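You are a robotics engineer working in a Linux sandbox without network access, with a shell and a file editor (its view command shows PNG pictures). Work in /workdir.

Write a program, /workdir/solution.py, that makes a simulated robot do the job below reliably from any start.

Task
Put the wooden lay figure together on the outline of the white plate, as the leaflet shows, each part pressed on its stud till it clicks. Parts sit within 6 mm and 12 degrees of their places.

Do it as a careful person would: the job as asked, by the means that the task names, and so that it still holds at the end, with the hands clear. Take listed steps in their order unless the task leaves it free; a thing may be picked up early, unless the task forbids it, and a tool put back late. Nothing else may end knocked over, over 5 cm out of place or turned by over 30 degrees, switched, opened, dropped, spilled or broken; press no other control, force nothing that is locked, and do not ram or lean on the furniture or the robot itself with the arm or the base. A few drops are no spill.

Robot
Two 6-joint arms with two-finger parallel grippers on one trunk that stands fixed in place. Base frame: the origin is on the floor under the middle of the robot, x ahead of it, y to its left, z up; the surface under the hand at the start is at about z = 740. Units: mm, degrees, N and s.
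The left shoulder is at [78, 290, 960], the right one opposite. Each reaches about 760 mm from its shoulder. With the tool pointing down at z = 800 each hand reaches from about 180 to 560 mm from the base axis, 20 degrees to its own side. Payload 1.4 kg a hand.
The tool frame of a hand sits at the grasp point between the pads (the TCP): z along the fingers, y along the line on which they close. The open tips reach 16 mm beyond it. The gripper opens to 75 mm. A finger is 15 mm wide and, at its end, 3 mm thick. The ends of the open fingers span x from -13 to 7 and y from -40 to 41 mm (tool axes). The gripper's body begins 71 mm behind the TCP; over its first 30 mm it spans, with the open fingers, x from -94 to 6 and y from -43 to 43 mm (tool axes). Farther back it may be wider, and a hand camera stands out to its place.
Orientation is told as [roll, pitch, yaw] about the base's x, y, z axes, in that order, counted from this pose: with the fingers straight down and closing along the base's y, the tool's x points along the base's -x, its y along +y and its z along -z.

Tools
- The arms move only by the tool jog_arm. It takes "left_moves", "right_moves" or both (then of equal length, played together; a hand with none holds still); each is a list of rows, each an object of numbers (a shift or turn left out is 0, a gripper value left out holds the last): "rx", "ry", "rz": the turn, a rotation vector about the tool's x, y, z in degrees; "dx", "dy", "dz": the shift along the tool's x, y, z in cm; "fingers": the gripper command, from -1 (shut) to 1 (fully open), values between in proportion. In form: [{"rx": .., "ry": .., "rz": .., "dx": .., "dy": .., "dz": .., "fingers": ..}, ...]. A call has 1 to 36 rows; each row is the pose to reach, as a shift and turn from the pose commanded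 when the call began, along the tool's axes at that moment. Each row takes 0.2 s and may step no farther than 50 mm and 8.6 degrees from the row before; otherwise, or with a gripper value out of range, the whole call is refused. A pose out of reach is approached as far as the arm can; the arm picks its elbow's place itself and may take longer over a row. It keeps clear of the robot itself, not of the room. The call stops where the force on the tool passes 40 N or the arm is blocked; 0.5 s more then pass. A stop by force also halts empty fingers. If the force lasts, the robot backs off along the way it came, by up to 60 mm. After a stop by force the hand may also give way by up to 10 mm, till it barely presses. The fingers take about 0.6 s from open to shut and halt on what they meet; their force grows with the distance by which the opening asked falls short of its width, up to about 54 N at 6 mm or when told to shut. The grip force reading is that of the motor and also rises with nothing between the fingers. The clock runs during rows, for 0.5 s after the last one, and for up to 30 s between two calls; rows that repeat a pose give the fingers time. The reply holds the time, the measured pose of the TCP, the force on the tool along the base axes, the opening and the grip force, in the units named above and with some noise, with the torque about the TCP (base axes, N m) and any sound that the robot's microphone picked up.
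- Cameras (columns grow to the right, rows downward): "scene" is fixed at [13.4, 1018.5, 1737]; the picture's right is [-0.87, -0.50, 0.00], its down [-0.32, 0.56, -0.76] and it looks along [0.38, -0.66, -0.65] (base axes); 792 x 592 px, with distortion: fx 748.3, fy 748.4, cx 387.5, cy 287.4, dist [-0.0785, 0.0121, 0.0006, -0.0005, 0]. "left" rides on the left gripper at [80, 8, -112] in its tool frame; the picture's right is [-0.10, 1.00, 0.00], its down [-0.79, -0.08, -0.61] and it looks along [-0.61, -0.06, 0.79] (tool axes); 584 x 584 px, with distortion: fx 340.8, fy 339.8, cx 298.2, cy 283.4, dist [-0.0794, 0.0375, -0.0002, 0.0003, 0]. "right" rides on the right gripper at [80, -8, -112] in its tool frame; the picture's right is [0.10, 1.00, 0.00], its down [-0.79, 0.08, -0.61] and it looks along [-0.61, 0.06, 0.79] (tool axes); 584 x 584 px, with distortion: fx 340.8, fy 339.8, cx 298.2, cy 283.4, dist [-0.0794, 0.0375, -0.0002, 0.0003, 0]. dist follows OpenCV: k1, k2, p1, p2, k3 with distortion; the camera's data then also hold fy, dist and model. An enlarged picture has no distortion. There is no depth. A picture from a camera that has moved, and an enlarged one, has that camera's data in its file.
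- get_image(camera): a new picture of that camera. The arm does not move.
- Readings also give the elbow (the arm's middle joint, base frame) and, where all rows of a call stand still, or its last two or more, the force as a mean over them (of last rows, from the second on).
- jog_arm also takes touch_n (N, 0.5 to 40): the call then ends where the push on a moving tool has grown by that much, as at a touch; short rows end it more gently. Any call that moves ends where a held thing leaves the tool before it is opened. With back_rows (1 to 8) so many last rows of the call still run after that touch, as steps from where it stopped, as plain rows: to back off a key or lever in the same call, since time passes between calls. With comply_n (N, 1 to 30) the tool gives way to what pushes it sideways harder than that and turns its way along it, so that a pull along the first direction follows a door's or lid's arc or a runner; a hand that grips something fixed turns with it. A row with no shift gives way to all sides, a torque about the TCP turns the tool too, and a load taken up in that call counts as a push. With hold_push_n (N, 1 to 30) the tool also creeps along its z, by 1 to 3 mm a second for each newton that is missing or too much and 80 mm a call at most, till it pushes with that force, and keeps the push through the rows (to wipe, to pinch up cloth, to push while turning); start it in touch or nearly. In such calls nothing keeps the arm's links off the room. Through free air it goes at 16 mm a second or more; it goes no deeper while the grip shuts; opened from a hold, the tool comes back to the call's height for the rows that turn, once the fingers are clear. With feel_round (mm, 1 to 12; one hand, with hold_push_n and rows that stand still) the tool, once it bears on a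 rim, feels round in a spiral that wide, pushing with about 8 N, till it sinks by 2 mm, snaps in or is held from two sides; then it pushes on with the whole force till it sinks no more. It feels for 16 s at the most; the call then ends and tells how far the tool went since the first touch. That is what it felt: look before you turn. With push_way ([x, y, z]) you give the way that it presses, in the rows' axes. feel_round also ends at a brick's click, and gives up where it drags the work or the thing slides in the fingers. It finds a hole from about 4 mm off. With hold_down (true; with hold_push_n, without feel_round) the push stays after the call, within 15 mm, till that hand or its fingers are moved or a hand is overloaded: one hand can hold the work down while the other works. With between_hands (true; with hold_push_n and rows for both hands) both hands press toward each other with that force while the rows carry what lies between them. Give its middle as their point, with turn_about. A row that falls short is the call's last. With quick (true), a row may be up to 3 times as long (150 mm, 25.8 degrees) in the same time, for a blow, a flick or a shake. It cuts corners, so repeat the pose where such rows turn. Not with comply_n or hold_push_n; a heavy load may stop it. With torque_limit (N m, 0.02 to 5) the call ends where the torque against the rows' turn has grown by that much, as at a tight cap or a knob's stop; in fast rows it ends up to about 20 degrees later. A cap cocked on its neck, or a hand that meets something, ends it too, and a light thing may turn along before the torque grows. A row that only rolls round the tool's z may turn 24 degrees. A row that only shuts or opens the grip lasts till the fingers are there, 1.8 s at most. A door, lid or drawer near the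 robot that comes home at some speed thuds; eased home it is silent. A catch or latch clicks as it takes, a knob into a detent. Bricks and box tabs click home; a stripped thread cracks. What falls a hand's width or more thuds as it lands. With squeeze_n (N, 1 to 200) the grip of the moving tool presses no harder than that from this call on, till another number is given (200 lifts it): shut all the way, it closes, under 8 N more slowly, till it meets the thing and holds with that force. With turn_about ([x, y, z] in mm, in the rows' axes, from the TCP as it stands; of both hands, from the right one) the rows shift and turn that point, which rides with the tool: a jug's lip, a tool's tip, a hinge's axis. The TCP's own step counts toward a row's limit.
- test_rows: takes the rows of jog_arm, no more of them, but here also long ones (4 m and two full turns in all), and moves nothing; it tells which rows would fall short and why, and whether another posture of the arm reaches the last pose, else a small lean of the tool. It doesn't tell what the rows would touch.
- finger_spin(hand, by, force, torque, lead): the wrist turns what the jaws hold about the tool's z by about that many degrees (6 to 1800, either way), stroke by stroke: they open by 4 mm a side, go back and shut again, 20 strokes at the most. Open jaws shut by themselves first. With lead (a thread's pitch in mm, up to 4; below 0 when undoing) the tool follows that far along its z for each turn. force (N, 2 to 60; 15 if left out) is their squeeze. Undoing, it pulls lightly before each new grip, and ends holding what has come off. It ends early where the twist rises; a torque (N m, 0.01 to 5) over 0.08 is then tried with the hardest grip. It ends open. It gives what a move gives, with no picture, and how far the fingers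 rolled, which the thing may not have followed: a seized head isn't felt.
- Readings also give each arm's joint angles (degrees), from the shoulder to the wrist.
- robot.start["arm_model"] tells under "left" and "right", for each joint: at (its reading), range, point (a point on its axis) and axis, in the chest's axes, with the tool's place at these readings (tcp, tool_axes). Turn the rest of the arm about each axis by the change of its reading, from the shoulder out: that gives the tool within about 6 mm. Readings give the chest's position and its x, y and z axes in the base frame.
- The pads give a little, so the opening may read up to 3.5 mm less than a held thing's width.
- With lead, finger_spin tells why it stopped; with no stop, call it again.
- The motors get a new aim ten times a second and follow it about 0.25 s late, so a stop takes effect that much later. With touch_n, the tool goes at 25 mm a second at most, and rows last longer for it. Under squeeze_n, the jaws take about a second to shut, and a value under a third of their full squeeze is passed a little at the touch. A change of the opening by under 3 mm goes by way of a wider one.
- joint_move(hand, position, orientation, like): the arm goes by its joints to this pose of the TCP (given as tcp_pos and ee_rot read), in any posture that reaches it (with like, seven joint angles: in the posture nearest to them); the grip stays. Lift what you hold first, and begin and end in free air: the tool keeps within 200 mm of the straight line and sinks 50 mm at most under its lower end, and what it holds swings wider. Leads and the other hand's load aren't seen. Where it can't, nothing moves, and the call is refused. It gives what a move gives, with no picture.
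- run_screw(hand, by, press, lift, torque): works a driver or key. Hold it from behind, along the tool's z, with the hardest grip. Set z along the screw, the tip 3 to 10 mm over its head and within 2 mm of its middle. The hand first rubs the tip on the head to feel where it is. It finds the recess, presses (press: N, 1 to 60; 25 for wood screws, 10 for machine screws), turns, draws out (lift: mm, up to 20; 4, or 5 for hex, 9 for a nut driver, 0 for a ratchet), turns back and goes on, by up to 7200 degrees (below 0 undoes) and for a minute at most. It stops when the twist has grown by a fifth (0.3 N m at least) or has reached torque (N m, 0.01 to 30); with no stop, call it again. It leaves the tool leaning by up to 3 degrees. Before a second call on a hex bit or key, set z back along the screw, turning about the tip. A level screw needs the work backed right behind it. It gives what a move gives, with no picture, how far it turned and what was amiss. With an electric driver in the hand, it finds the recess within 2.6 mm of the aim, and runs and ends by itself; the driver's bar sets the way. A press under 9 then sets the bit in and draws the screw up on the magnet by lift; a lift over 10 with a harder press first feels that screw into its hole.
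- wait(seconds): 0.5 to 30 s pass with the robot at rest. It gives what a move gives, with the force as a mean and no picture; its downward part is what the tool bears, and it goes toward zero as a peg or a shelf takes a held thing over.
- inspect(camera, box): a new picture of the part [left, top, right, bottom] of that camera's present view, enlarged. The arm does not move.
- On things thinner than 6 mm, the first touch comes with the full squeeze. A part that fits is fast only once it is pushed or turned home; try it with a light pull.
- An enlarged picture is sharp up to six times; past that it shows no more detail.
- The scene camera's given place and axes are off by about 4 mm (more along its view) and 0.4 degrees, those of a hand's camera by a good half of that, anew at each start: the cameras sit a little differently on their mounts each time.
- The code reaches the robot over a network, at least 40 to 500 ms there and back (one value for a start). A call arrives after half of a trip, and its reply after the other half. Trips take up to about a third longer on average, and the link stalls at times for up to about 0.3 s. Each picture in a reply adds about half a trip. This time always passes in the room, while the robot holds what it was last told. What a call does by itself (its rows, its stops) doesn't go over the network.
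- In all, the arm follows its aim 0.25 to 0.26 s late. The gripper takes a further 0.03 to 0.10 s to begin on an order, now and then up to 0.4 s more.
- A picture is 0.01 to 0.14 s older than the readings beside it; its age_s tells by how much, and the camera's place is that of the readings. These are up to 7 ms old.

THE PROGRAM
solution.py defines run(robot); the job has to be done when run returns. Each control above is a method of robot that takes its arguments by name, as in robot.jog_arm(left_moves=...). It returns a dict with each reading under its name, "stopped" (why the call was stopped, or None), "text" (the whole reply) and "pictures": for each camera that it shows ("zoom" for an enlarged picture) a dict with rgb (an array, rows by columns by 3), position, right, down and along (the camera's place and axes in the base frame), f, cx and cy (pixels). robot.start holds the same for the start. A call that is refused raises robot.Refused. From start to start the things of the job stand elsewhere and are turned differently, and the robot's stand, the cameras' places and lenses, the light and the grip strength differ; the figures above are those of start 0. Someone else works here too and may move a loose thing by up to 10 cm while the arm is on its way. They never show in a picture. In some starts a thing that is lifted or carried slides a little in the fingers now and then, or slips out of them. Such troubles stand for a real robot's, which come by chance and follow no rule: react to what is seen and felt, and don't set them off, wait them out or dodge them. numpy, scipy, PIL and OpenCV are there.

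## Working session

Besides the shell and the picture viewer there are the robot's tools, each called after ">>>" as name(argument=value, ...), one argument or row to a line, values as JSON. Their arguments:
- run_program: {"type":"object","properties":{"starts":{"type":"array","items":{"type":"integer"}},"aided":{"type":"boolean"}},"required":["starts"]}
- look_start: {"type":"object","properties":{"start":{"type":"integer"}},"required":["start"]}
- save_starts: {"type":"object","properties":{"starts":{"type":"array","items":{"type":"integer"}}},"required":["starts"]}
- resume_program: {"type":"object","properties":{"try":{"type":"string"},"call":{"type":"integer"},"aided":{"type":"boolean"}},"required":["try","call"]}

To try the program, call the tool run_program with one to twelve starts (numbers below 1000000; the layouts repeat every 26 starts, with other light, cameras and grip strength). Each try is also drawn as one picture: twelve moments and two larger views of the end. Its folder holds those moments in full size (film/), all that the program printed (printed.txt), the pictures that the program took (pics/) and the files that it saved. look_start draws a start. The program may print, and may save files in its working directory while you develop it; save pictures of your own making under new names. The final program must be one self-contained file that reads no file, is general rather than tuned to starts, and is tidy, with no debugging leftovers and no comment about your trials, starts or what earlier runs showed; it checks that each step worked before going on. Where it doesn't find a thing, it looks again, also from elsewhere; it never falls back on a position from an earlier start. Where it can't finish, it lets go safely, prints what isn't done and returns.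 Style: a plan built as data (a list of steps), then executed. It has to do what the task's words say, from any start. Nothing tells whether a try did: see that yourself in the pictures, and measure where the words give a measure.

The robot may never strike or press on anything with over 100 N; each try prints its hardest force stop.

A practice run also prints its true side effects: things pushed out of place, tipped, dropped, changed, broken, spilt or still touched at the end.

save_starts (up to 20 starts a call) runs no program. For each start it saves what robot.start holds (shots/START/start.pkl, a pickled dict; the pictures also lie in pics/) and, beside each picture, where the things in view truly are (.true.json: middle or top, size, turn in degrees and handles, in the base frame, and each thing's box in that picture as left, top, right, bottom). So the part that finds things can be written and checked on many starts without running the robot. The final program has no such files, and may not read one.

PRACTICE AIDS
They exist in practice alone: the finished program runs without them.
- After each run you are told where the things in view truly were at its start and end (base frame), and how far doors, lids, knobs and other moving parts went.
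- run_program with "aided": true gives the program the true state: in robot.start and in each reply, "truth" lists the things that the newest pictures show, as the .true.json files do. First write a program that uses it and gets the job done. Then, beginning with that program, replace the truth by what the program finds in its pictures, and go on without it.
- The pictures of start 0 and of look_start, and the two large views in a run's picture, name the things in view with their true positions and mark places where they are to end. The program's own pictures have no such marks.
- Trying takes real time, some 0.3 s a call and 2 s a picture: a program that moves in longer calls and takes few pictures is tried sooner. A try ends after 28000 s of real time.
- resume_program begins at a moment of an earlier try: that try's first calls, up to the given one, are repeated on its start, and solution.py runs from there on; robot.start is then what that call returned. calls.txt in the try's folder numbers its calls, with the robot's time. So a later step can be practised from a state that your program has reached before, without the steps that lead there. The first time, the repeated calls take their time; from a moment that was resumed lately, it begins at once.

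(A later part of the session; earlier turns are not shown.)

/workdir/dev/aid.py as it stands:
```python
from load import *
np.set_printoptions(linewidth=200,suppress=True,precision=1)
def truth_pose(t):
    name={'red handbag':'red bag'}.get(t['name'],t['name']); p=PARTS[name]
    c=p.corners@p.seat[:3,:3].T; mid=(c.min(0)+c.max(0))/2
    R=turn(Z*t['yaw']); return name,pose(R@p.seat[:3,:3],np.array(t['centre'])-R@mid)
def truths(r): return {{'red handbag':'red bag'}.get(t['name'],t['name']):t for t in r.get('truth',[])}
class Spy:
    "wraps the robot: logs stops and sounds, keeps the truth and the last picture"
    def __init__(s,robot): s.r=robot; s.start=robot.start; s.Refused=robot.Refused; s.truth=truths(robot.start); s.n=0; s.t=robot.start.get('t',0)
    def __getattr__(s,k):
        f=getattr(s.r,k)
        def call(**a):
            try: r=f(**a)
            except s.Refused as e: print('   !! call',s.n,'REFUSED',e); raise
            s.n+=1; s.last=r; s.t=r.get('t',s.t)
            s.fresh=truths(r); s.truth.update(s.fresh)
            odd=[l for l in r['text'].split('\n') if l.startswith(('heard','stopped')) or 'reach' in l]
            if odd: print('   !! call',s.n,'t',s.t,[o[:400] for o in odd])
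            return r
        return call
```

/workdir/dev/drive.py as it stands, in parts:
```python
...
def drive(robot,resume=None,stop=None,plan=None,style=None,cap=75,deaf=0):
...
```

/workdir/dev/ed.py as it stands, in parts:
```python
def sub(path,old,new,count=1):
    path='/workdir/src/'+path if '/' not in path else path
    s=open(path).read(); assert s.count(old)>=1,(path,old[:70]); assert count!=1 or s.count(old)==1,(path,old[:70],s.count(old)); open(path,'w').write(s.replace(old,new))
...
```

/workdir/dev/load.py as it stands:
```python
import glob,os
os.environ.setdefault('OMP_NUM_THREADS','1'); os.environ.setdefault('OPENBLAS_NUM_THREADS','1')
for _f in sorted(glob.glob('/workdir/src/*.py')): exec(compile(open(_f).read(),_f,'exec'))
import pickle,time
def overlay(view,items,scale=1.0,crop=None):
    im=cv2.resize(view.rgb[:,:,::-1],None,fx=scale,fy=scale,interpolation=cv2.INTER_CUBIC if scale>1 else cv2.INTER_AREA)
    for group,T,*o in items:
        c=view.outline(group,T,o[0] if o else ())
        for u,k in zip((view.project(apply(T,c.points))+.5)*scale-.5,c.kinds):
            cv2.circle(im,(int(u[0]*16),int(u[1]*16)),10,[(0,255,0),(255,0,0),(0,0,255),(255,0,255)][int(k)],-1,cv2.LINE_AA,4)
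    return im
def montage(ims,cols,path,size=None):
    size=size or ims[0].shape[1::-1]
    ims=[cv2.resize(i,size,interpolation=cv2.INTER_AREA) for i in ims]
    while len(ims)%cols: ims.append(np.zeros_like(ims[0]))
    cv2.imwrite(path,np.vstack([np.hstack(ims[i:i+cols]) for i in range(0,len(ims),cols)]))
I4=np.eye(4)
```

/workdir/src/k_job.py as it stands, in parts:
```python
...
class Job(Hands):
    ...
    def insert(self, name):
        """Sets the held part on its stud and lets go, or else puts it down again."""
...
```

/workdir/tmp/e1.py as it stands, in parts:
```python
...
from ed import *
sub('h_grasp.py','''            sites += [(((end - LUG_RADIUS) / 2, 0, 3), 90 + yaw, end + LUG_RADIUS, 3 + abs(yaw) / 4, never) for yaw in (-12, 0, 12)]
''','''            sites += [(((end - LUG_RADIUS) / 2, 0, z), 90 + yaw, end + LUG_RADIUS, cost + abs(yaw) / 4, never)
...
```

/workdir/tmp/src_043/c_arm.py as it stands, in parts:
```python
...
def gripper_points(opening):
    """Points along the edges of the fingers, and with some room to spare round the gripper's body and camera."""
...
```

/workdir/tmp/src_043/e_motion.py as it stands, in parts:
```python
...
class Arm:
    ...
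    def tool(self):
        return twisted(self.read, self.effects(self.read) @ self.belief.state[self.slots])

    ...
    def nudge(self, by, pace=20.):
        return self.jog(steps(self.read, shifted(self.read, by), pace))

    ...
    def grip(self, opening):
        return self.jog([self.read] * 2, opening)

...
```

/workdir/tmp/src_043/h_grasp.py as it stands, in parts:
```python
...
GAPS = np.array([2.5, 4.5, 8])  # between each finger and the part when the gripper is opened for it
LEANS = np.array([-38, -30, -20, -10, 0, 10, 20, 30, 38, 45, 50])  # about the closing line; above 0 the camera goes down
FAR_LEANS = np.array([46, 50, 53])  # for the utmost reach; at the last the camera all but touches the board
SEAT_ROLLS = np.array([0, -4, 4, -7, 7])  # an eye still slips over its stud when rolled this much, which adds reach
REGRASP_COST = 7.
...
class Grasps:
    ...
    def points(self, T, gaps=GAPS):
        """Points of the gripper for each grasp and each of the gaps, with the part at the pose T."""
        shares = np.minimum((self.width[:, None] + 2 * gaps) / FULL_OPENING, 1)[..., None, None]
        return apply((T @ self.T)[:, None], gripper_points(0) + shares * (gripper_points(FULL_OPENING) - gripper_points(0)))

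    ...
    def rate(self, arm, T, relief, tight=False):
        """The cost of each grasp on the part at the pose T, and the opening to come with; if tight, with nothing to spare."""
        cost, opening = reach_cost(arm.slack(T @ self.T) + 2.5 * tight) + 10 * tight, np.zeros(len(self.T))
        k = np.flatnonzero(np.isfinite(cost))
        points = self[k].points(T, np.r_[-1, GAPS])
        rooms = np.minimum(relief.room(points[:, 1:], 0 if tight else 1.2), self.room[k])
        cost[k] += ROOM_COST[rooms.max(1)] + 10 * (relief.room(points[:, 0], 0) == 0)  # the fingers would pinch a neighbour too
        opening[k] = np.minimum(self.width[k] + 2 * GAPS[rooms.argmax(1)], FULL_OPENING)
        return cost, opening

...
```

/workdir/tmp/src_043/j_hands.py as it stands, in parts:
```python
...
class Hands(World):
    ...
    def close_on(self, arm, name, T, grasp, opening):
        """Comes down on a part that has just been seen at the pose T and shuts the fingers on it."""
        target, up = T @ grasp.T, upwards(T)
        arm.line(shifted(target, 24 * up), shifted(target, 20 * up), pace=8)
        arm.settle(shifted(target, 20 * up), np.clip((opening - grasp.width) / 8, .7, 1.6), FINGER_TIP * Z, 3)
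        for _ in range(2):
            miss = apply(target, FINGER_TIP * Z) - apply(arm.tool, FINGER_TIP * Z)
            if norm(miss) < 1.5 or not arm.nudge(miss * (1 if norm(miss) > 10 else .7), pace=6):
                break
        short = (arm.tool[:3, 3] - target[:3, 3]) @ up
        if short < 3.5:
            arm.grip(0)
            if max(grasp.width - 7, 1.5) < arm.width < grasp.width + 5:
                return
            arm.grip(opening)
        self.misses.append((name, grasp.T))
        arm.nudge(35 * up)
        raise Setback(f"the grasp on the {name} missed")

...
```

```bash
cd /workdir && cp -r src tmp/src_044 && python - <<'E'
import sys; sys.path.insert(0,'dev')
from ed import *
sub('h_grasp.py','''FAR_LEANS = np.array([46, 50, 53])  # for the utmost reach; at the last the camera all but touches the board
''','''FAR_LEANS = np.array([46, 50, 53, 54.5])  # for the utmost reach; at the last the camera all but touches the board
CAMERA_SPARE = 4.5  # of the room that is kept under the camera, so much is given up at the last two leans
''')
sub('h_grasp.py','''        points = self[k].points(T, np.r_[-1, GAPS])
''','''        points, flat = self[k].points(T, np.r_[-1, GAPS]), (T @ self.T)[k, 2, 0] < -np.sin(np.radians(52))
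        points[..., 2] += CAMERA_SPARE * np.outer(flat, gripper_points(0)[:, 2] < -90)[:, None]
''')
sub('j_hands.py','''        if short < 3.5:
            arm.grip(0)
            if max(grasp.width - 7, 1.5) < arm.width < grasp.width + 5:
                return
            arm.grip(opening)
''','''        for _ in range(0 if short >= 3.5 else 3 if grasp.width <= 2 * STUD_RADIUS else 1):
            arm.grip(0)
            if max(grasp.width - 7, 1.5) < arm.width < grasp.width + 5:
                return
            arm.grip(opening)
            arm.nudge(2 * arm.tool[:3, 2], pace=2)
''')
E
python tmp/far.py; cat src/e_motion.py | sed -n 1,220p
```

```text
runs/044_start153/ck/03_0180.pkl [ 777.8 -338.2  740.6] 24.945118148692643 stud [ 750.6 -350.8  740.7] board edge off 15.016901738616525 fault [ 0.2  0.4  0.  -2.6  1.4 -1.6  0.   0.  -0.   0.6  0.5 -0.   0.  -0.8  0.3  3.6  4.1  0.6  0.1  0.  -0.1  0.4  0.4 -0.4]
  tip [-25.6  -1.6  14.8] lean 54 yaw -20 w 5.9 slack 6.1 stretch 504.2 own [1 0 0] rel [0 0 0] sunk 3.2 cost 23.1 31.1
  tip [-25.9  -1.5  14.7] lean 53 yaw -20 w 5.9 slack 3.1 stretch 508.5 own [1 0 0] rel [0 0 0] sunk -1.2 cost 25.9 33.4
  tip [-25.4  -0.8  14.8] lean 55 yaw -10 w 5.9 slack 1.0 stretch 511.6 own [1 2 1] rel [0 0 0] sunk 2.9 cost inf 32.1
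  tip [-25.4  -0.8  13.4] lean 55 yaw -10 w 5.9 slack 0.9 stretch 511.7 own [1 1 0] rel [0 0 0] sunk 4.3 cost inf 33.7
  tip [-25.7  -0.8  14.7] lean 53 yaw -10 w 5.9 slack -2.0 stretch 515.9 own [1 2 1] rel [5 5 5] sunk -1.5 cost inf inf
  tip [-25.7  -0.8  13.3] lean 53 yaw -10 w 5.9 slack -2.0 stretch 515.9 own [1 1 0] rel [0 0 0] sunk -0.1 cost inf inf
  tip [-25.9  -1.5  14.5] lean 50 yaw -20 w 5.9 slack -3.9 stretch 518.5 own [1 0 0] rel [5 5 5] sunk -9.2 cost inf inf
  tip [-25.3  -0.   14.8] lean 55 yaw -0 w 5.9 slack -7.7 stretch 524.2 own [1 3 3] rel [0 0 0] sunk 2.6 cost inf inf
  tip [-25.3  -0.   13.4] lean 55 yaw -0 w 5.9 slack -7.7 stretch 524.2 own [1 2 2] rel [0 0 0] sunk 4.0 cost inf inf
  tip [-25.7  -0.8  14.5] lean 50 yaw -10 w 5.9 slack -8.6 stretch 525.4 own [1 2 1] rel [5 5 5] sunk -9.4 cost inf inf
runs/044_start127/ck/03_0180.pkl [ 771.1 -336.8  741.4] 24.583272954309482 stud [ 743.8 -349.3  741.5] board edge off 14.184353088749276 fault [ 0.1  0.4  0.  -2.7  1.5 -1.5  0.   0.  -0.   0.6  0.5 -0.  -0.  -0.9  0.  -0.3  6.9  1.2  0.1 -0.  -0.1  0.2  0.3 -0.3]
  tip [-25.6  -1.6  14.8] lean 54 yaw -20 w 5.9 slack 6.0 stretch 504.2 own [1 0 0] rel [0 0 0] sunk 2.3 cost 23.1 31.2
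  tip [-25.9  -1.5  14.7] lean 53 yaw -20 w 5.9 slack 3.0 stretch 508.6 own [1 0 0] rel [5 5 5] sunk -2.1 cost 26.0 33.4
  tip [-25.4  -0.8  14.8] lean 55 yaw -10 w 5.9 slack 0.9 stretch 511.7 own [1 2 1] rel [0 0 0] sunk 2.0 cost inf 32.2
  tip [-25.4  -0.8  13.4] lean 55 yaw -10 w 5.9 slack 0.9 stretch 511.8 own [1 1 0] rel [0 0 0] sunk 3.4 cost inf 33.7
  tip [-25.7  -0.8  14.7] lean 53 yaw -10 w 5.9 slack -2.1 stretch 515.9 own [1 2 1] rel [5 5 5] sunk -2.4 cost inf inf
  tip [-25.7  -0.8  13.3] lean 53 yaw -10 w 5.9 slack -2.1 stretch 516.0 own [1 1 0] rel [0 0 0] sunk -1.0 cost inf inf
  tip [-25.9  -1.5  14.5] lean 50 yaw -20 w 5.9 slack -4.0 stretch 518.5 own [1 0 0] rel [5 5 5] sunk -10.1 cost inf inf
  tip [-25.3  -0.   14.8] lean 55 yaw -0 w 5.9 slack -7.8 stretch 524.3 own [1 3 3] rel [0 0 0] sunk 1.6 cost inf inf
  tip [-25.3  -0.   13.4] lean 55 yaw -0 w 5.9 slack -7.8 stretch 524.3 own [1 2 2] rel [0 0 0] sunk 3.0 cost inf inf
  tip [-25.7  -0.8  14.5] lean 50 yaw -10 w 5.9 slack -8.7 stretch 525.5 own [1 2 1] rel [5 5 5] sunk -10.4 cost inf inf
runs/041_start49/ck/03_0245.pkl [ 778.8 -345.8  740.8] 24.709773395816754 stud [ 751.5 -358.3  740.9] board edge off 14.324726678606908 fault [ 0.1 -0.   0.8 -3.1  1.4 -1.4  0.   0.  -0.   0.6  0.5 -0.   0.1 -0.6  0.3  5.7 -2.9  1.7  0.1 -0.  -0.1  0.6  0.6 -0.6]
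  tip [-25.6  -1.6  14.8] lean 54 yaw -20 w 5.9 slack 7.5 stretch 503.4 own [1 0 0] rel [0 0 0] sunk 3.0 cost 21.9 30.2
  tip [-25.9  -1.5  14.7] lean 53 yaw -20 w 5.9 slack 4.5 stretch 507.6 own [1 0 0] rel [5 5 5] sunk -1.4 cost 24.4 32.1
  tip [-25.4  -0.8  14.8] lean 55 yaw -10 w 5.9 slack 2.4 stretch 510.6 own [1 2 1] rel [0 0 0] sunk 2.6 cost inf 30.6
  tip [-25.4  -0.8  13.4] lean 55 yaw -10 w 5.9 slack 2.4 stretch 510.6 own [1 1 0] rel [0 0 0] sunk 4.0 cost inf 32.2
  tip [-25.7  -0.8  14.7] lean 53 yaw -10 w 5.9 slack -0.5 stretch 514.5 own [1 2 1] rel [5 5 5] sunk -1.8 cost inf inf
  tip [-25.7  -0.8  13.3] lean 53 yaw -10 w 5.9 slack -0.5 stretch 514.6 own [1 1 0] rel [0 0 0] sunk -0.4 cost inf inf
  tip [-25.9  -1.5  14.5] lean 50 yaw -20 w 5.9 slack -2.4 stretch 516.8 own [1 0 0] rel [5 5 5] sunk -9.4 cost inf inf
  tip [-25.3  -0.   14.8] lean 55 yaw -0 w 5.9 slack -6.2 stretch 522.5 own [1 3 3] rel [0 0 0] sunk 2.2 cost inf inf
  tip [-25.3  -0.   13.4] lean 55 yaw -0 w 5.9 slack -6.3 stretch 522.5 own [1 2 2] rel [0 0 0] sunk 3.6 cost inf inf
  tip [-25.7  -0.8  14.5] lean 50 yaw -10 w 5.9 slack -7.2 stretch 523.8 own [1 2 1] rel [5 5 5] sunk -9.7 cost inf inf
runs/040_start75/ck/03_0178.pkl [ 761.1 -343.5  739.5] 24.504946481733484 stud [ 733.8 -356.   739.5] board edge off 17.661699510334188 fault [ 0.3  0.3  0.  -2.8  1.4 -1.7  0.   0.   0.1  0.6  0.5 -0.   0.1 -0.8 -0.2 -9.5  2.9  2.1  0.1 -0.2 -0.1  0.8  0.2 -0.6]
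  tip [-25.6  -1.6  14.8] lean 54 yaw -20 w 5.9 slack 5.0 stretch 507.0 own [1 0 0] rel [0 0 0] sunk 3.7 cost inf 31.9
  tip [-25.9  -1.5  14.7] lean 53 yaw -20 w 5.9 slack 1.9 stretch 511.4 own [1 0 0] rel [0 0 0] sunk -0.7 cost inf 34.4
  tip [-25.4  -0.8  14.8] lean 55 yaw -10 w 5.9 slack -0.2 stretch 514.4 own [1 2 1] rel [0 0 0] sunk 3.7 cost inf inf
  tip [-25.4  -0.8  13.4] lean 55 yaw -10 w 5.9 slack -0.2 stretch 514.4 own [1 1 0] rel [0 0 0] sunk 5.1 cost inf inf
  tip [-25.7  -0.8  14.7] lean 53 yaw -10 w 5.9 slack -3.2 stretch 518.6 own [1 2 1] rel [0 0 0] sunk -0.7 cost inf inf
  tip [-25.7  -0.8  13.3] lean 53 yaw -10 w 5.9 slack -3.2 stretch 518.6 own [1 1 0] rel [0 0 0] sunk 0.7 cost inf inf
  tip [-25.9  -1.5  14.5] lean 50 yaw -20 w 5.9 slack -5.0 stretch 521.2 own [1 0 0] rel [5 5 5] sunk -8.6 cost inf inf
  tip [-25.3  -0.   14.8] lean 55 yaw -0 w 5.9 slack -9.0 stretch 526.9 own [1 3 3] rel [0 0 0] sunk 3.8 cost inf inf
  tip [-25.3  -0.   13.4] lean 55 yaw -0 w 5.9 slack -9.0 stretch 526.9 own [1 2 2] rel [0 0 0] sunk 5.2 cost inf inf
  tip [-25.7  -0.8  14.5] lean 50 yaw -10 w 5.9 slack -9.8 stretch 528.2 own [1 2 1] rel [5 5 5] sunk -8.6 cost inf inf


# ------------------------------------------------------------------------------------------ moving the arms

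WORK_POINT = np.array([480., 0, 800])
TABLE_TOP, BOARD_TOP, PLATE_TOP = 740.0, 749.0, 758.0

# How far an arm's readings may be off: joint offsets, sag under weight, the mounting of the base and of the
# camera, and the play in the joints.
FAULT_SPREAD = np.array([1.2, 1, 1.2, 3, 1.2, 1.5] + [.2] * 6 + [1, 1, 1, 8, 8, 6] + [.3, .3, .3, 1.5, 1.5, 1.5] + [.1] * 6)
FAULT_SLOTS, PLATE_SLOTS = {"left": slice(0, 30), "right": slice(30, 60)}, slice(60, 63)

FINEST = 4.5  # pixels to the mm that a picture is enlarged to at most
RUN_UP = [(0, 8), (5, 10), (5, 10), (2.5, 7), (0, 5), (0, 3.5), (0, 2), (0, 1), (0, .4), (0, 0)]  # aside and up, row by row


def steps(start, end, pace):
    """Poses up to the end that lie one row apart."""
    distance, angle = gap(start, end)
    n = int(max(distance / pace, angle / 8)) + 1
    return [blend(start, end, (i + 1) / n) for i in range(n)]


def level_pose(x, y, z, angle):
    return pose(turn(np.multiply.outer(angle, Z)), np.stack(np.broadcast_arrays(x, y, z), -1))


def joint_axes(hand, q):
    """A point on each joint's axis, and the axis."""
    s = SIDE[hand]
    R = turn(-s * q[0] * Z)
    points, axes = [np.array([60., 300 * s, 960])], [-s * Z]
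    p = points[0] + 20 * R[:, 0]
    for angle, length in ((q[1], UPPER_ARM), (q[2] - ELBOW_OFFSET, FOREARM), (q[3] + ELBOW_OFFSET, WRIST_LINK)):
        points.append(p), axes.append(R[:, 1])
        R = R @ turn(angle * Y)
        p = p + length * R[:, 2]
    return np.array(points + [p, p]), np.array(axes + [-s * R[:, 0], -s * R @ turn(-s * (q[4] - 90) * X)[:, 2]])


def twists(points, axes, at):
    """Turn and shift of the point at, for one degree about each axis."""
    return np.c_[axes, np.radians(np.cross(axes, at - points))].T


def twisted(T, twist):
    return pose(turn(twist[:3]) @ T[:3, :3], T[:3, 3] + twist[3:])


def twist_between(A, B):
    return np.r_[turn_of(B[:3, :3] @ A[:3, :3].T), B[:3, 3] - A[:3, 3]]


class Belief:
    """A Kalman filter for the faults of both arms' readings and for where the plate lies."""

    def __init__(self):
        self.state, self.spread = np.zeros(63), np.diag(np.r_[FAULT_SPREAD, FAULT_SPREAD, 0, 0, 0] ** 2)
        self.state[[9, 10, 39, 40]] = .55  # the elbow and the wrist sag

    @property
    def plate(self):
        x, y, angle = self.state[PLATE_SLOTS]
        return level_pose(x, y, PLATE_TOP, angle)

    def place_plate(self, T, doubt=0.):
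        self.state[PLATE_SLOTS] = *T[:2, 3], heading(T)
        self.spread[PLATE_SLOTS, PLATE_SLOTS] += np.diag([doubt, doubt, doubt / 3]) ** 2

    def learn(self, H, miss, noise):
        gain = self.spread @ H.T @ inv(H @ self.spread @ H.T + noise)
        self.state += gain @ miss
        self.spread = self.spread - gain @ H @ self.spread
        self.spread = (self.spread + self.spread.T) / 2


class Arm:
    """One arm, moved in true poses as far as its fault is known."""

    def __init__(self, robot, hand, belief, sounds):
        self.robot, self.hand, self.belief, self.sounds, self.slots = robot, hand, belief, sounds, FAULT_SLOTS[hand]
        usual = pose(DOWN, WORK_POINT + [0, 150 * SIDE[hand], 0])
        self.usual = twists(*joint_axes(hand, joints_for(hand, usual)[0]), usual[:3, 3])
        self.usual[:3] = 0
        self.joints = np.zeros(6)
        self.take(robot.start)
        self.aim = self.read  # the pose last commanded, which the arm trails
        picture = robot.start["pictures"][hand]
        self.mount = self.camera = inv(self.read) @ camera_pose(picture)  # as it is given, and as it is found
        self.lens = picture["f"], np.array([picture["cx"], picture["cy"]]), picture["rgb"].shape[1]

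    def effects(self, read):
        """How each entry of the fault turns and shifts the tool."""
        points, axes = joint_axes(self.hand, joints_for(self.hand, read)[0])
        tcp = read[:3, 3]
        joints = twists(points, axes, tcp)
        load = (np.cross(tcp - 110 * read[:3, 2] - points, -Z) * axes).sum(1) / 100
        base = np.c_[twists(WORK_POINT, np.eye(3), tcp), np.eye(6)[:, 3:]]
        return np.c_[joints - self.usual, joints * load, base, np.kron(np.eye(2), read[:3, :3]), joints]

    @property
    def tool(self):
        return twisted(self.read, self.effects(self.read) @ self.belief.state[self.slots])

    def reading_for(self, true):
        read = true
        for _ in range(3):
            read = twisted(true, -self.effects(read) @ self.belief.state[self.slots])
        return read

    def slack(self, T):
        """How far true poses are from the arm's limits, in degrees of a joint or their like."""
        fault = self.belief.state[self.slots]
        base = shifted(turned_about(WORK_POINT, turn(fault[12:15])), fault[15:18] - self.usual[3:] @ fault[:6])
        T = inv(base) @ T
        q, stretch = joints_for(self.hand, T)
        joints = np.minimum(q - fault[:6] - JOINT_RANGE[:, 0], JOINT_RANGE[:, 1] - q + fault[:6]).min(-1)
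        return np.min([joints, .7 * (FULL_STRETCH - stretch), .5 * off_trunk(self.hand, T)], axis=0)

    def sight_plate(self, fit):
        """Learns from the plate's pose as it shows from the tool's believed pose; the fit's pivot is the TCP."""
        tool, plate = self.tool, self.belief.plate
        H = np.zeros((6, 63))
        H[:, self.slots] = self.effects(self.read)
        H[:, PLATE_SLOTS] = -np.c_[np.eye(6)[:, 3:5], twists(plate[:3, 3], Z[None], tool[:3, 3])]
        noise = 9 * fit.spread + np.diag([.01, .01, .01, .03, .03, .03]) ** 2
        self.belief.learn(H, twist_between(tool, plate @ inv(fit.T) @ tool), noise)

    def take(self, reply):
        self.reply, self.read, self.width = reply, read_tool(reply, self.hand), reply[self.hand + "_width"]
        self.force = np.array(reply[self.hand + "_wrist_force"])
        self.listen(reply)
        joints, belief = joints_for(self.hand, self.read)[0], self.belief
        kept, renewed = np.ones(63), np.zeros(63)
        kept[self.slots][24:] = np.exp(-np.abs(joints - self.joints) / 1.5)
        renewed[self.slots] = FAULT_SPREAD ** 2 * (1 - kept[self.slots] ** 2)
        belief.state *= kept
        belief.spread = belief.spread * np.outer(kept, kept) + np.diag(renewed)
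        self.joints = joints
        return reply

    def listen(self, reply):
        for line in reply["text"].splitlines():
            if line.startswith("heard"):
                self.sounds += re.findall(r"snap|pop|thud", line)

    def command(self, aims, fingers=()):
        """One call of jog_arm through commanded poses; fingers holds an opening or None for each."""
        rows = [dict(zip(("rx", "ry", "rz", "dx", "dy", "dz"), np.r_[turn_of(step[:3, :3]), step[:3, 3] / 10].round(4).tolist()))
                for step in inv(self.aim) @ np.array(aims)]
        for row, opening in zip(rows, fingers):
            if opening is not None:
                row["fingers"] = float(np.clip(opening / FULL_OPENING * 2 - 1, -1, 1))
        reply = self.take(self.robot.jog_arm(**{self.hand + "_moves": rows}))
        self.aim = self.read if reply["stopped"] else aims[-1]
        return reply

    def jog(self, path, opening=None, after=0):
        """Runs through read poses that lie one row apart, the fingers moving after so many; tells whether it came through.

        Where the arm falls short, its command is taken back to where it has got to.
        """
        aims = drawn_in(self.hand, self.aim @ inv(self.read) @ np.array(path))
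        fingers = [None] * after + [opening] * len(path)
        for first in range(0, len(path), 36):
            reply, last = self.command(aims[first:first + 36], fingers[first:]), path[first:first + 36][-1]
            if reply["stopped"]:
                return False
            if "out of reach" in reply["text"] and (gap(last, self.read)[0] > 12 or gap(last, self.read)[1] > 6):
                self.command(self.aim @ inv(last) @ np.array(steps(last, self.read, 40)[:36]))
                return False
        return True

    def line(self, *targets, pace=35., **options):
        """Moves straight through true poses, at most pace mm to a row."""
        path = [self.read]
        for target in targets:
            path += steps(path[-1], self.reading_for(target), pace)
        return self.jog(path[1:], **options)

    def nudge(self, by, pace=20.):
        return self.jog(steps(self.read, shifted(self.read, by), pace))

    def settle(self, target, within, point=(0, 0, 0), tries=4):
        """Comes down on a pose in free air till a point of the tool is close enough to its place there.

        Every try ends with the same slow run-up, so that the joints' friction leaves the same error each time.
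        """
        aside = SIDE[self.hand] * unit(np.cross(self.read[:3, 3] - [60, 300 * SIDE[self.hand], 0], Z))
        for left in range(tries, -1, -1):
            miss, skew = apply(target, point) - apply(self.tool, point), turn_of(target[:3, :3] @ self.tool[:3, :3].T)
            if norm(miss[:2]) < within and abs(miss[2]) < max(1.5 * within, 1.2) and norm(skew) < 1.3:
                return True
            goal = turned_about(apply(self.read, point), turn(.8 * skew * (norm(skew) > .8))) @ self.read
            run_up = [shifted(goal, miss * (.9 if norm(miss) > 2 else .7) + out * aside + up * Z) for out, up in RUN_UP]
            if not left or not self.jog(steps(self.read, run_up[0], 30) + run_up[1:]):
                return False

    def grip(self, opening):
        return self.jog([self.read] * 2, opening)

    def swing(self, start, end):
        """True poses from start to end with all joints turning evenly."""
        a, b = joints_for(self.hand, start)[0], joints_for(self.hand, end)[0]
        fine = [tool_for(self.hand, a + (b - a) * i / 12) for i in range(13)]
        n = int(12 * (np.array([gap(*pair) for pair in zip(fine, fine[1:])]) / [42, 7.4]).max()) + 1
        return [tool_for(self.hand, a + (b - a) * i / n) for i in range(1, n)] + [end]

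    def viewpoint(self, target, distance, facing=None, row=125):
        """A pose in reach from which the target shows above the fingers, as steeply as may be."""
        f, centre, _ = self.lens
        ray = self.camera[:3, :3] @ unit([0, (row - centre[1]) / f, 1])
        bearing = np.degrees(np.arctan2(target[1] - 300 * SIDE[self.hand], target[0] - 60))
        facing = bearing if facing is None else facing
        yaw, lean = (a.ravel() for a in np.meshgrid(facing + np.arange(-60, 61, 10), np.arange(-10, 61, 5)))
        R = turn(np.outer(yaw, Z)) @ turn(np.outer(-lean, Y)) @ DOWN
        poses = pose(R, target - R @ (distance * ray + self.camera[:3, 3]))
        low = apply(poses, gripper_points(FULL_OPENING))[..., 2].min(-1) < PLATE_TOP + 45
        cost = np.abs(lean + 5) + .5 * np.abs(yaw - facing) + 5 * (14 - self.slack(poses)).clip(0) + 999 * low
        return poses[cost.argmin()]
```

```bash
cd /workdir && python - <<'E'
import sys; sys.path.insert(0,'dev')
from ed import *
sub('j_hands.py','''        for _ in range(0 if short >= 3.5 else 3 if grasp.width <= 2 * STUD_RADIUS else 1):
            arm.grip(0)
            if max(grasp.width - 7, 1.5) < arm.width < grasp.width + 5:
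                return
            arm.grip(opening)
            arm.nudge(2 * arm.tool[:3, 2], pace=2)
''','''        tries = 3 if grasp.width <= 2 * STUD_RADIUS else 1  # a stud is easily missed by falling a little short
        for k in range(tries if short < 3.5 else 0):
            if k:
                arm.nudge(2 * arm.tool[:3, 2], pace=2)
            arm.grip(0)
            if max(grasp.width - 7, 1.5) < arm.width < grasp.width + 5:
                return
            arm.grip(opening)
''')
E
cat > solution.py <<'E'
import sys,os; sys.path.insert(0,'/workdir/dev')
from drive import *
def run(robot):
    drive(robot,resume='/workdir/runs/044_start153/ck/03_0180.pkl',stop=4)
E
grep -n "STUD_RADIUS" src/*.py
```

```text
src/b_kit.py:4:STUD_RADIUS, STUD_TOP, PLATE_STUD_TOP, BODY_START = 2.95, 15.0, 17.0, 9.5
src/b_kit.py:65:    return np.vstack([ring(at, STUD_RADIUS, bottom, 12), ring(at, STUD_RADIUS, top - 2.5, 12), ring(at, 1.45, top, 12)])
src/h_grasp.py:177:        sites += [((x, y, z), towards + yaw, 2 * STUD_RADIUS, cost, never) for yaw in range(-90, 90, 30)
src/j_hands.py:136:        tries = 3 if grasp.width <= 2 * STUD_RADIUS else 1  # a stud is easily missed by falling a little short
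src/k_job.py:306:        grasps = Grasps.at(PLATE, [((0, 0, 5), yaw, 2 * STUD_RADIUS, 0, 0) for yaw in range(0, 180, 15)])
```

>>> resume_program(
  try="044_start153",
  call=180,
)

```text
start 153: the program ran to its end; ended at 379 s after 51 calls; force stops 0; side effects: none; picture: runs/047_start153/film.png
truly, at the start (base frame, mm): wooden pelvis middle [770.0, -342.0, 750.0], turned 25.0 degrees; wooden waist middle [652.0, -311.0, 758.0], turned 92.0 degrees; wooden chest middle [708.0, 351.0, 760.0], turned 80.0 degrees; wooden neck middle [369.0, 383.0, 750.0], turned 170.0 degrees; wooden head middle [658.0, 492.0, 751.0], turned -123.0 degrees; pale thigh middle [369.0, 226.0, 750.0], turned -80.0 degrees; pale shin middle [524.0, 301.0, 758.0], turned -135.0 degrees; pale foot middle [405.0, 316.0, 757.0], turned 68.0 degrees; pale upper arm middle [479.0, 423.0, 758.0], turned 96.0 degrees; pale forearm middle [452.0, 25.0, 757.0], turned 176.0 degrees; pale hand middle [452.0, 145.0, 757.0], turned -180.0 degrees; dark thigh middle [452.0, -166.0, 759.0], turned 162.0 degrees; dark shin middle [494.0, -447.0, 758.0], turned -60.0 degrees; dark foot middle [373.0, -73.0, 748.0], turned -126.0 degrees; dark upper arm middle [452.0, -105.0, 758.0], turned 141.0 degrees; dark forearm middle [386.0, -355.0, 756.0], turned 33.0 degrees
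truly, at the end (base frame, mm): wooden pelvis middle [459.0, 3.0, 768.0], turned -86.0 degrees; wooden waist middle [652.0, -311.0, 758.0], turned 92.0 degrees; wooden chest middle [708.0, 351.0, 760.0], turned 80.0 degrees; wooden neck middle [369.0, 383.0, 750.0], turned 170.0 degrees; wooden head middle [658.0, 492.0, 751.0], turned -123.0 degrees; pale thigh middle [559.0, 508.0, 750.0], turned 77.0 degrees; pale shin middle [524.0, 301.0, 758.0], turned -135.0 degrees; pale foot middle [405.0, 316.0, 757.0], turned 68.0 degrees; pale upper arm middle [479.0, 423.0, 758.0], turned 96.0 degrees; pale forearm middle [439.0, 509.0, 748.0], turned -72.0 degrees; pale hand middle [541.0, 404.0, 757.0], turned -90.0 degrees; dark thigh middle [541.0, -349.0, 759.0], turned -108.0 degrees; dark shin middle [494.0, -447.0, 758.0], turned -60.0 degrees; dark foot middle [455.0, -515.0, 748.0], turned 74.0 degrees; dark upper arm middle [489.0, 527.0, 749.0], turned -107.0 degrees; dark forearm middle [386.0, -355.0, 755.0], turned 33.0 degrees
step 3 placed 1 open 0 snaps 1 pops 0 off 0.7 mm 0.2 deg calls 231 real 169 cpu 7 mem 245
```

```bash
cd /workdir && cut -c1-200 runs/047_start153/log.txt | head -60; cat > solution.py <<'E'
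import sys,os; sys.path.insert(0,'/workdir/dev')
from drive import *
def run(robot):
    drive(robot,stop=4)
E
```

```text
[181    1] STEP 3 assemble ['wooden pelvis']
[181    3]    spot cost 29.5 [478.  93. 758.]
[181    3]  plan wooden pelvis right at [ 778. -338.  741.] tilt 1 tip [-25.6  -1.6  14.8] lean 54 w 5.9 open 10.9 cost 12.3 slack 6 staged
[184   17]    refit wooden pelvis 0.59/345 [-0.1  1.4 -0.2  1.4 -0.6  0.2]
[190   35]    grip 0.0 -> 4.4 [-1.3  1.   0.9] aim [ 0.1  0.3  0.1 -0.3  0.4 -2.2]
[192   39]    load True 0.68/278 [ 0.1 -1.2 -1.8  2.7 -1.7  0.2]
[192   39]    seating [ inf  0.   2.  10.9]
[192   40]    spot cost 1.4 [494. 135. 758.]
[194   52]    load True 0.79/276 [-0.4  0.1 -0.4 -1.   0.   0.1]
[196   60]    grip 14.9 -> 14.8 [-0.5 -1.1  1.1] aim [ 0.1  0.2 -0.2 -0.6  0.  -1.5]
[198   63]    refit wooden pelvis 0.55/347 [0.4 0.6 0.3 0.1 0.9 0.2]
[198   63]  plan wooden pelvis left at [498. 137. 758.] tilt 1 tip [5.5 0.  4.4] lean 10 w 54.0 open 70.0 cost 0.1 slack 33 direct
[201   77]    refit wooden pelvis 0.61/479 [ 0.2 -0.6 -0.1 -0.1 -0.7 -1.6]
[205   90]    grip 0.0 -> 52.7 [1.9 0.3 1.7] aim [ 0.1 -0.1 -0.   0.7  0.2 -0.7]
[207   94]    load True 0.62/403 [-0.2  0.5  0.1 -0.1 -0.1  1.1]
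[207   94]  insert wooden pelvis left slack 23
[207   94]    seating [ 0.   0.   2.  63.2]
[209  106]    load True 0.63/403 [-0.1 -0.2 -0.1 -0.5  0.   0.3]
[209  106]    sight l True 0.96/1071 [-0.1  0.3 -0.   0.7 -1.5 -0.2]
[209  106]    seating [ 0.   0.   2.  63.2]
[211  110]    load True 0.63/399 [-0.1 -0.   0.   0.  -0.1  0.1]
[211  111]    sight l True 0.97/910 [-0.1  0.1 -0.  -0.3 -0.3 -0.2]
[211  111]      EYE [-1.8  0.4 22.3] turn [-0.2  0.2 -0.1] F [ 1.3 -0.6  0.8] (np.True_, True)
[214  122]    load True 0.66/399 [ 0.  0.  0. -0.  0.  0.]
[214  122]    sight l True 0.96/918 [-0.   0.  -0.1  1.  -1.1  0.1]
[214  122]      EYE [ 0.1 -1.1 18.9] turn [-0.1  0.1 -0. ] F [-2.2  2.6 -0.3] (np.True_, True)
[216  128]    load True 0.65/401 [ 0. -0. -0.  0. -0. -0.]
[216  128]    sight l True 0.96/878 [-0.   0.  -0.  -0.2 -0.2 -0.4]
[216  128]      EYE [-1.1  0.  18.3] turn [-0.2  0.3 -0.1] F [ 0.5 -0.1  0. ] (np.True_, True)
[218  134]    load True 0.67/399 [ 0.  0.  0. -0.  0.  0.]
[218  134]    sight l True 0.96/891 [ 0.1 -0.   0.   0.2  0.3  0.3]
[218  134]      EYE [-0.  -0.1 19.7] turn [-0.1  0.2 -0.1] F [-0.9 -0.1  1. ] (np.True_, True)
[220  142]    load True 0.61/399 [ 0.9  0.9  0.3 -0.4  0.3  0. ]
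[220  142]    sight l True 0.95/626 [-0.   0.1  0.  -0.4 -0.2  0.1]
[220  142]      EYE [0.3 0.7 1.9] turn [0.8 1.  0.2] F [-0.1  0.4 -0.6] (np.True_, True)
[221  144]    grip 63.2 -> 62.8 [-2.5  1.   0.6] aim [ 0.   0.1 -0.2 -0.8  0.8 -0.9]
[223  147]    sight l True 0.96/760 [-0.1  0.1  0.  -0.6 -0.  -1.3]
[223  147]    placed wooden pelvis True 0.66/485 [-0.3  0.4 -0.2] off [0.2 0.1]
[223  147]  inserted wooden pelvis True open 1 of 1
[225  152]    sight l True 0.73/1134 [-0.1 -0.   0.1 -0.5  0.4  0. ]
   !! call 229 t 377.1 ['heard: snap']
[231  169]    sight l True 0.78/1542 [-0.1  0.  -0.2  1.2 -1.2 -0.9]
[231  169]    placed wooden pelvis True 0.61/568 [-0.1 -0.6  0.4] off [0.7 0.2]
[231  169]  pressed wooden pelvis left style 1 new limit 16 heard snap open 0 steps ['-0.5 7.1/5.8/3.0'] down True
```

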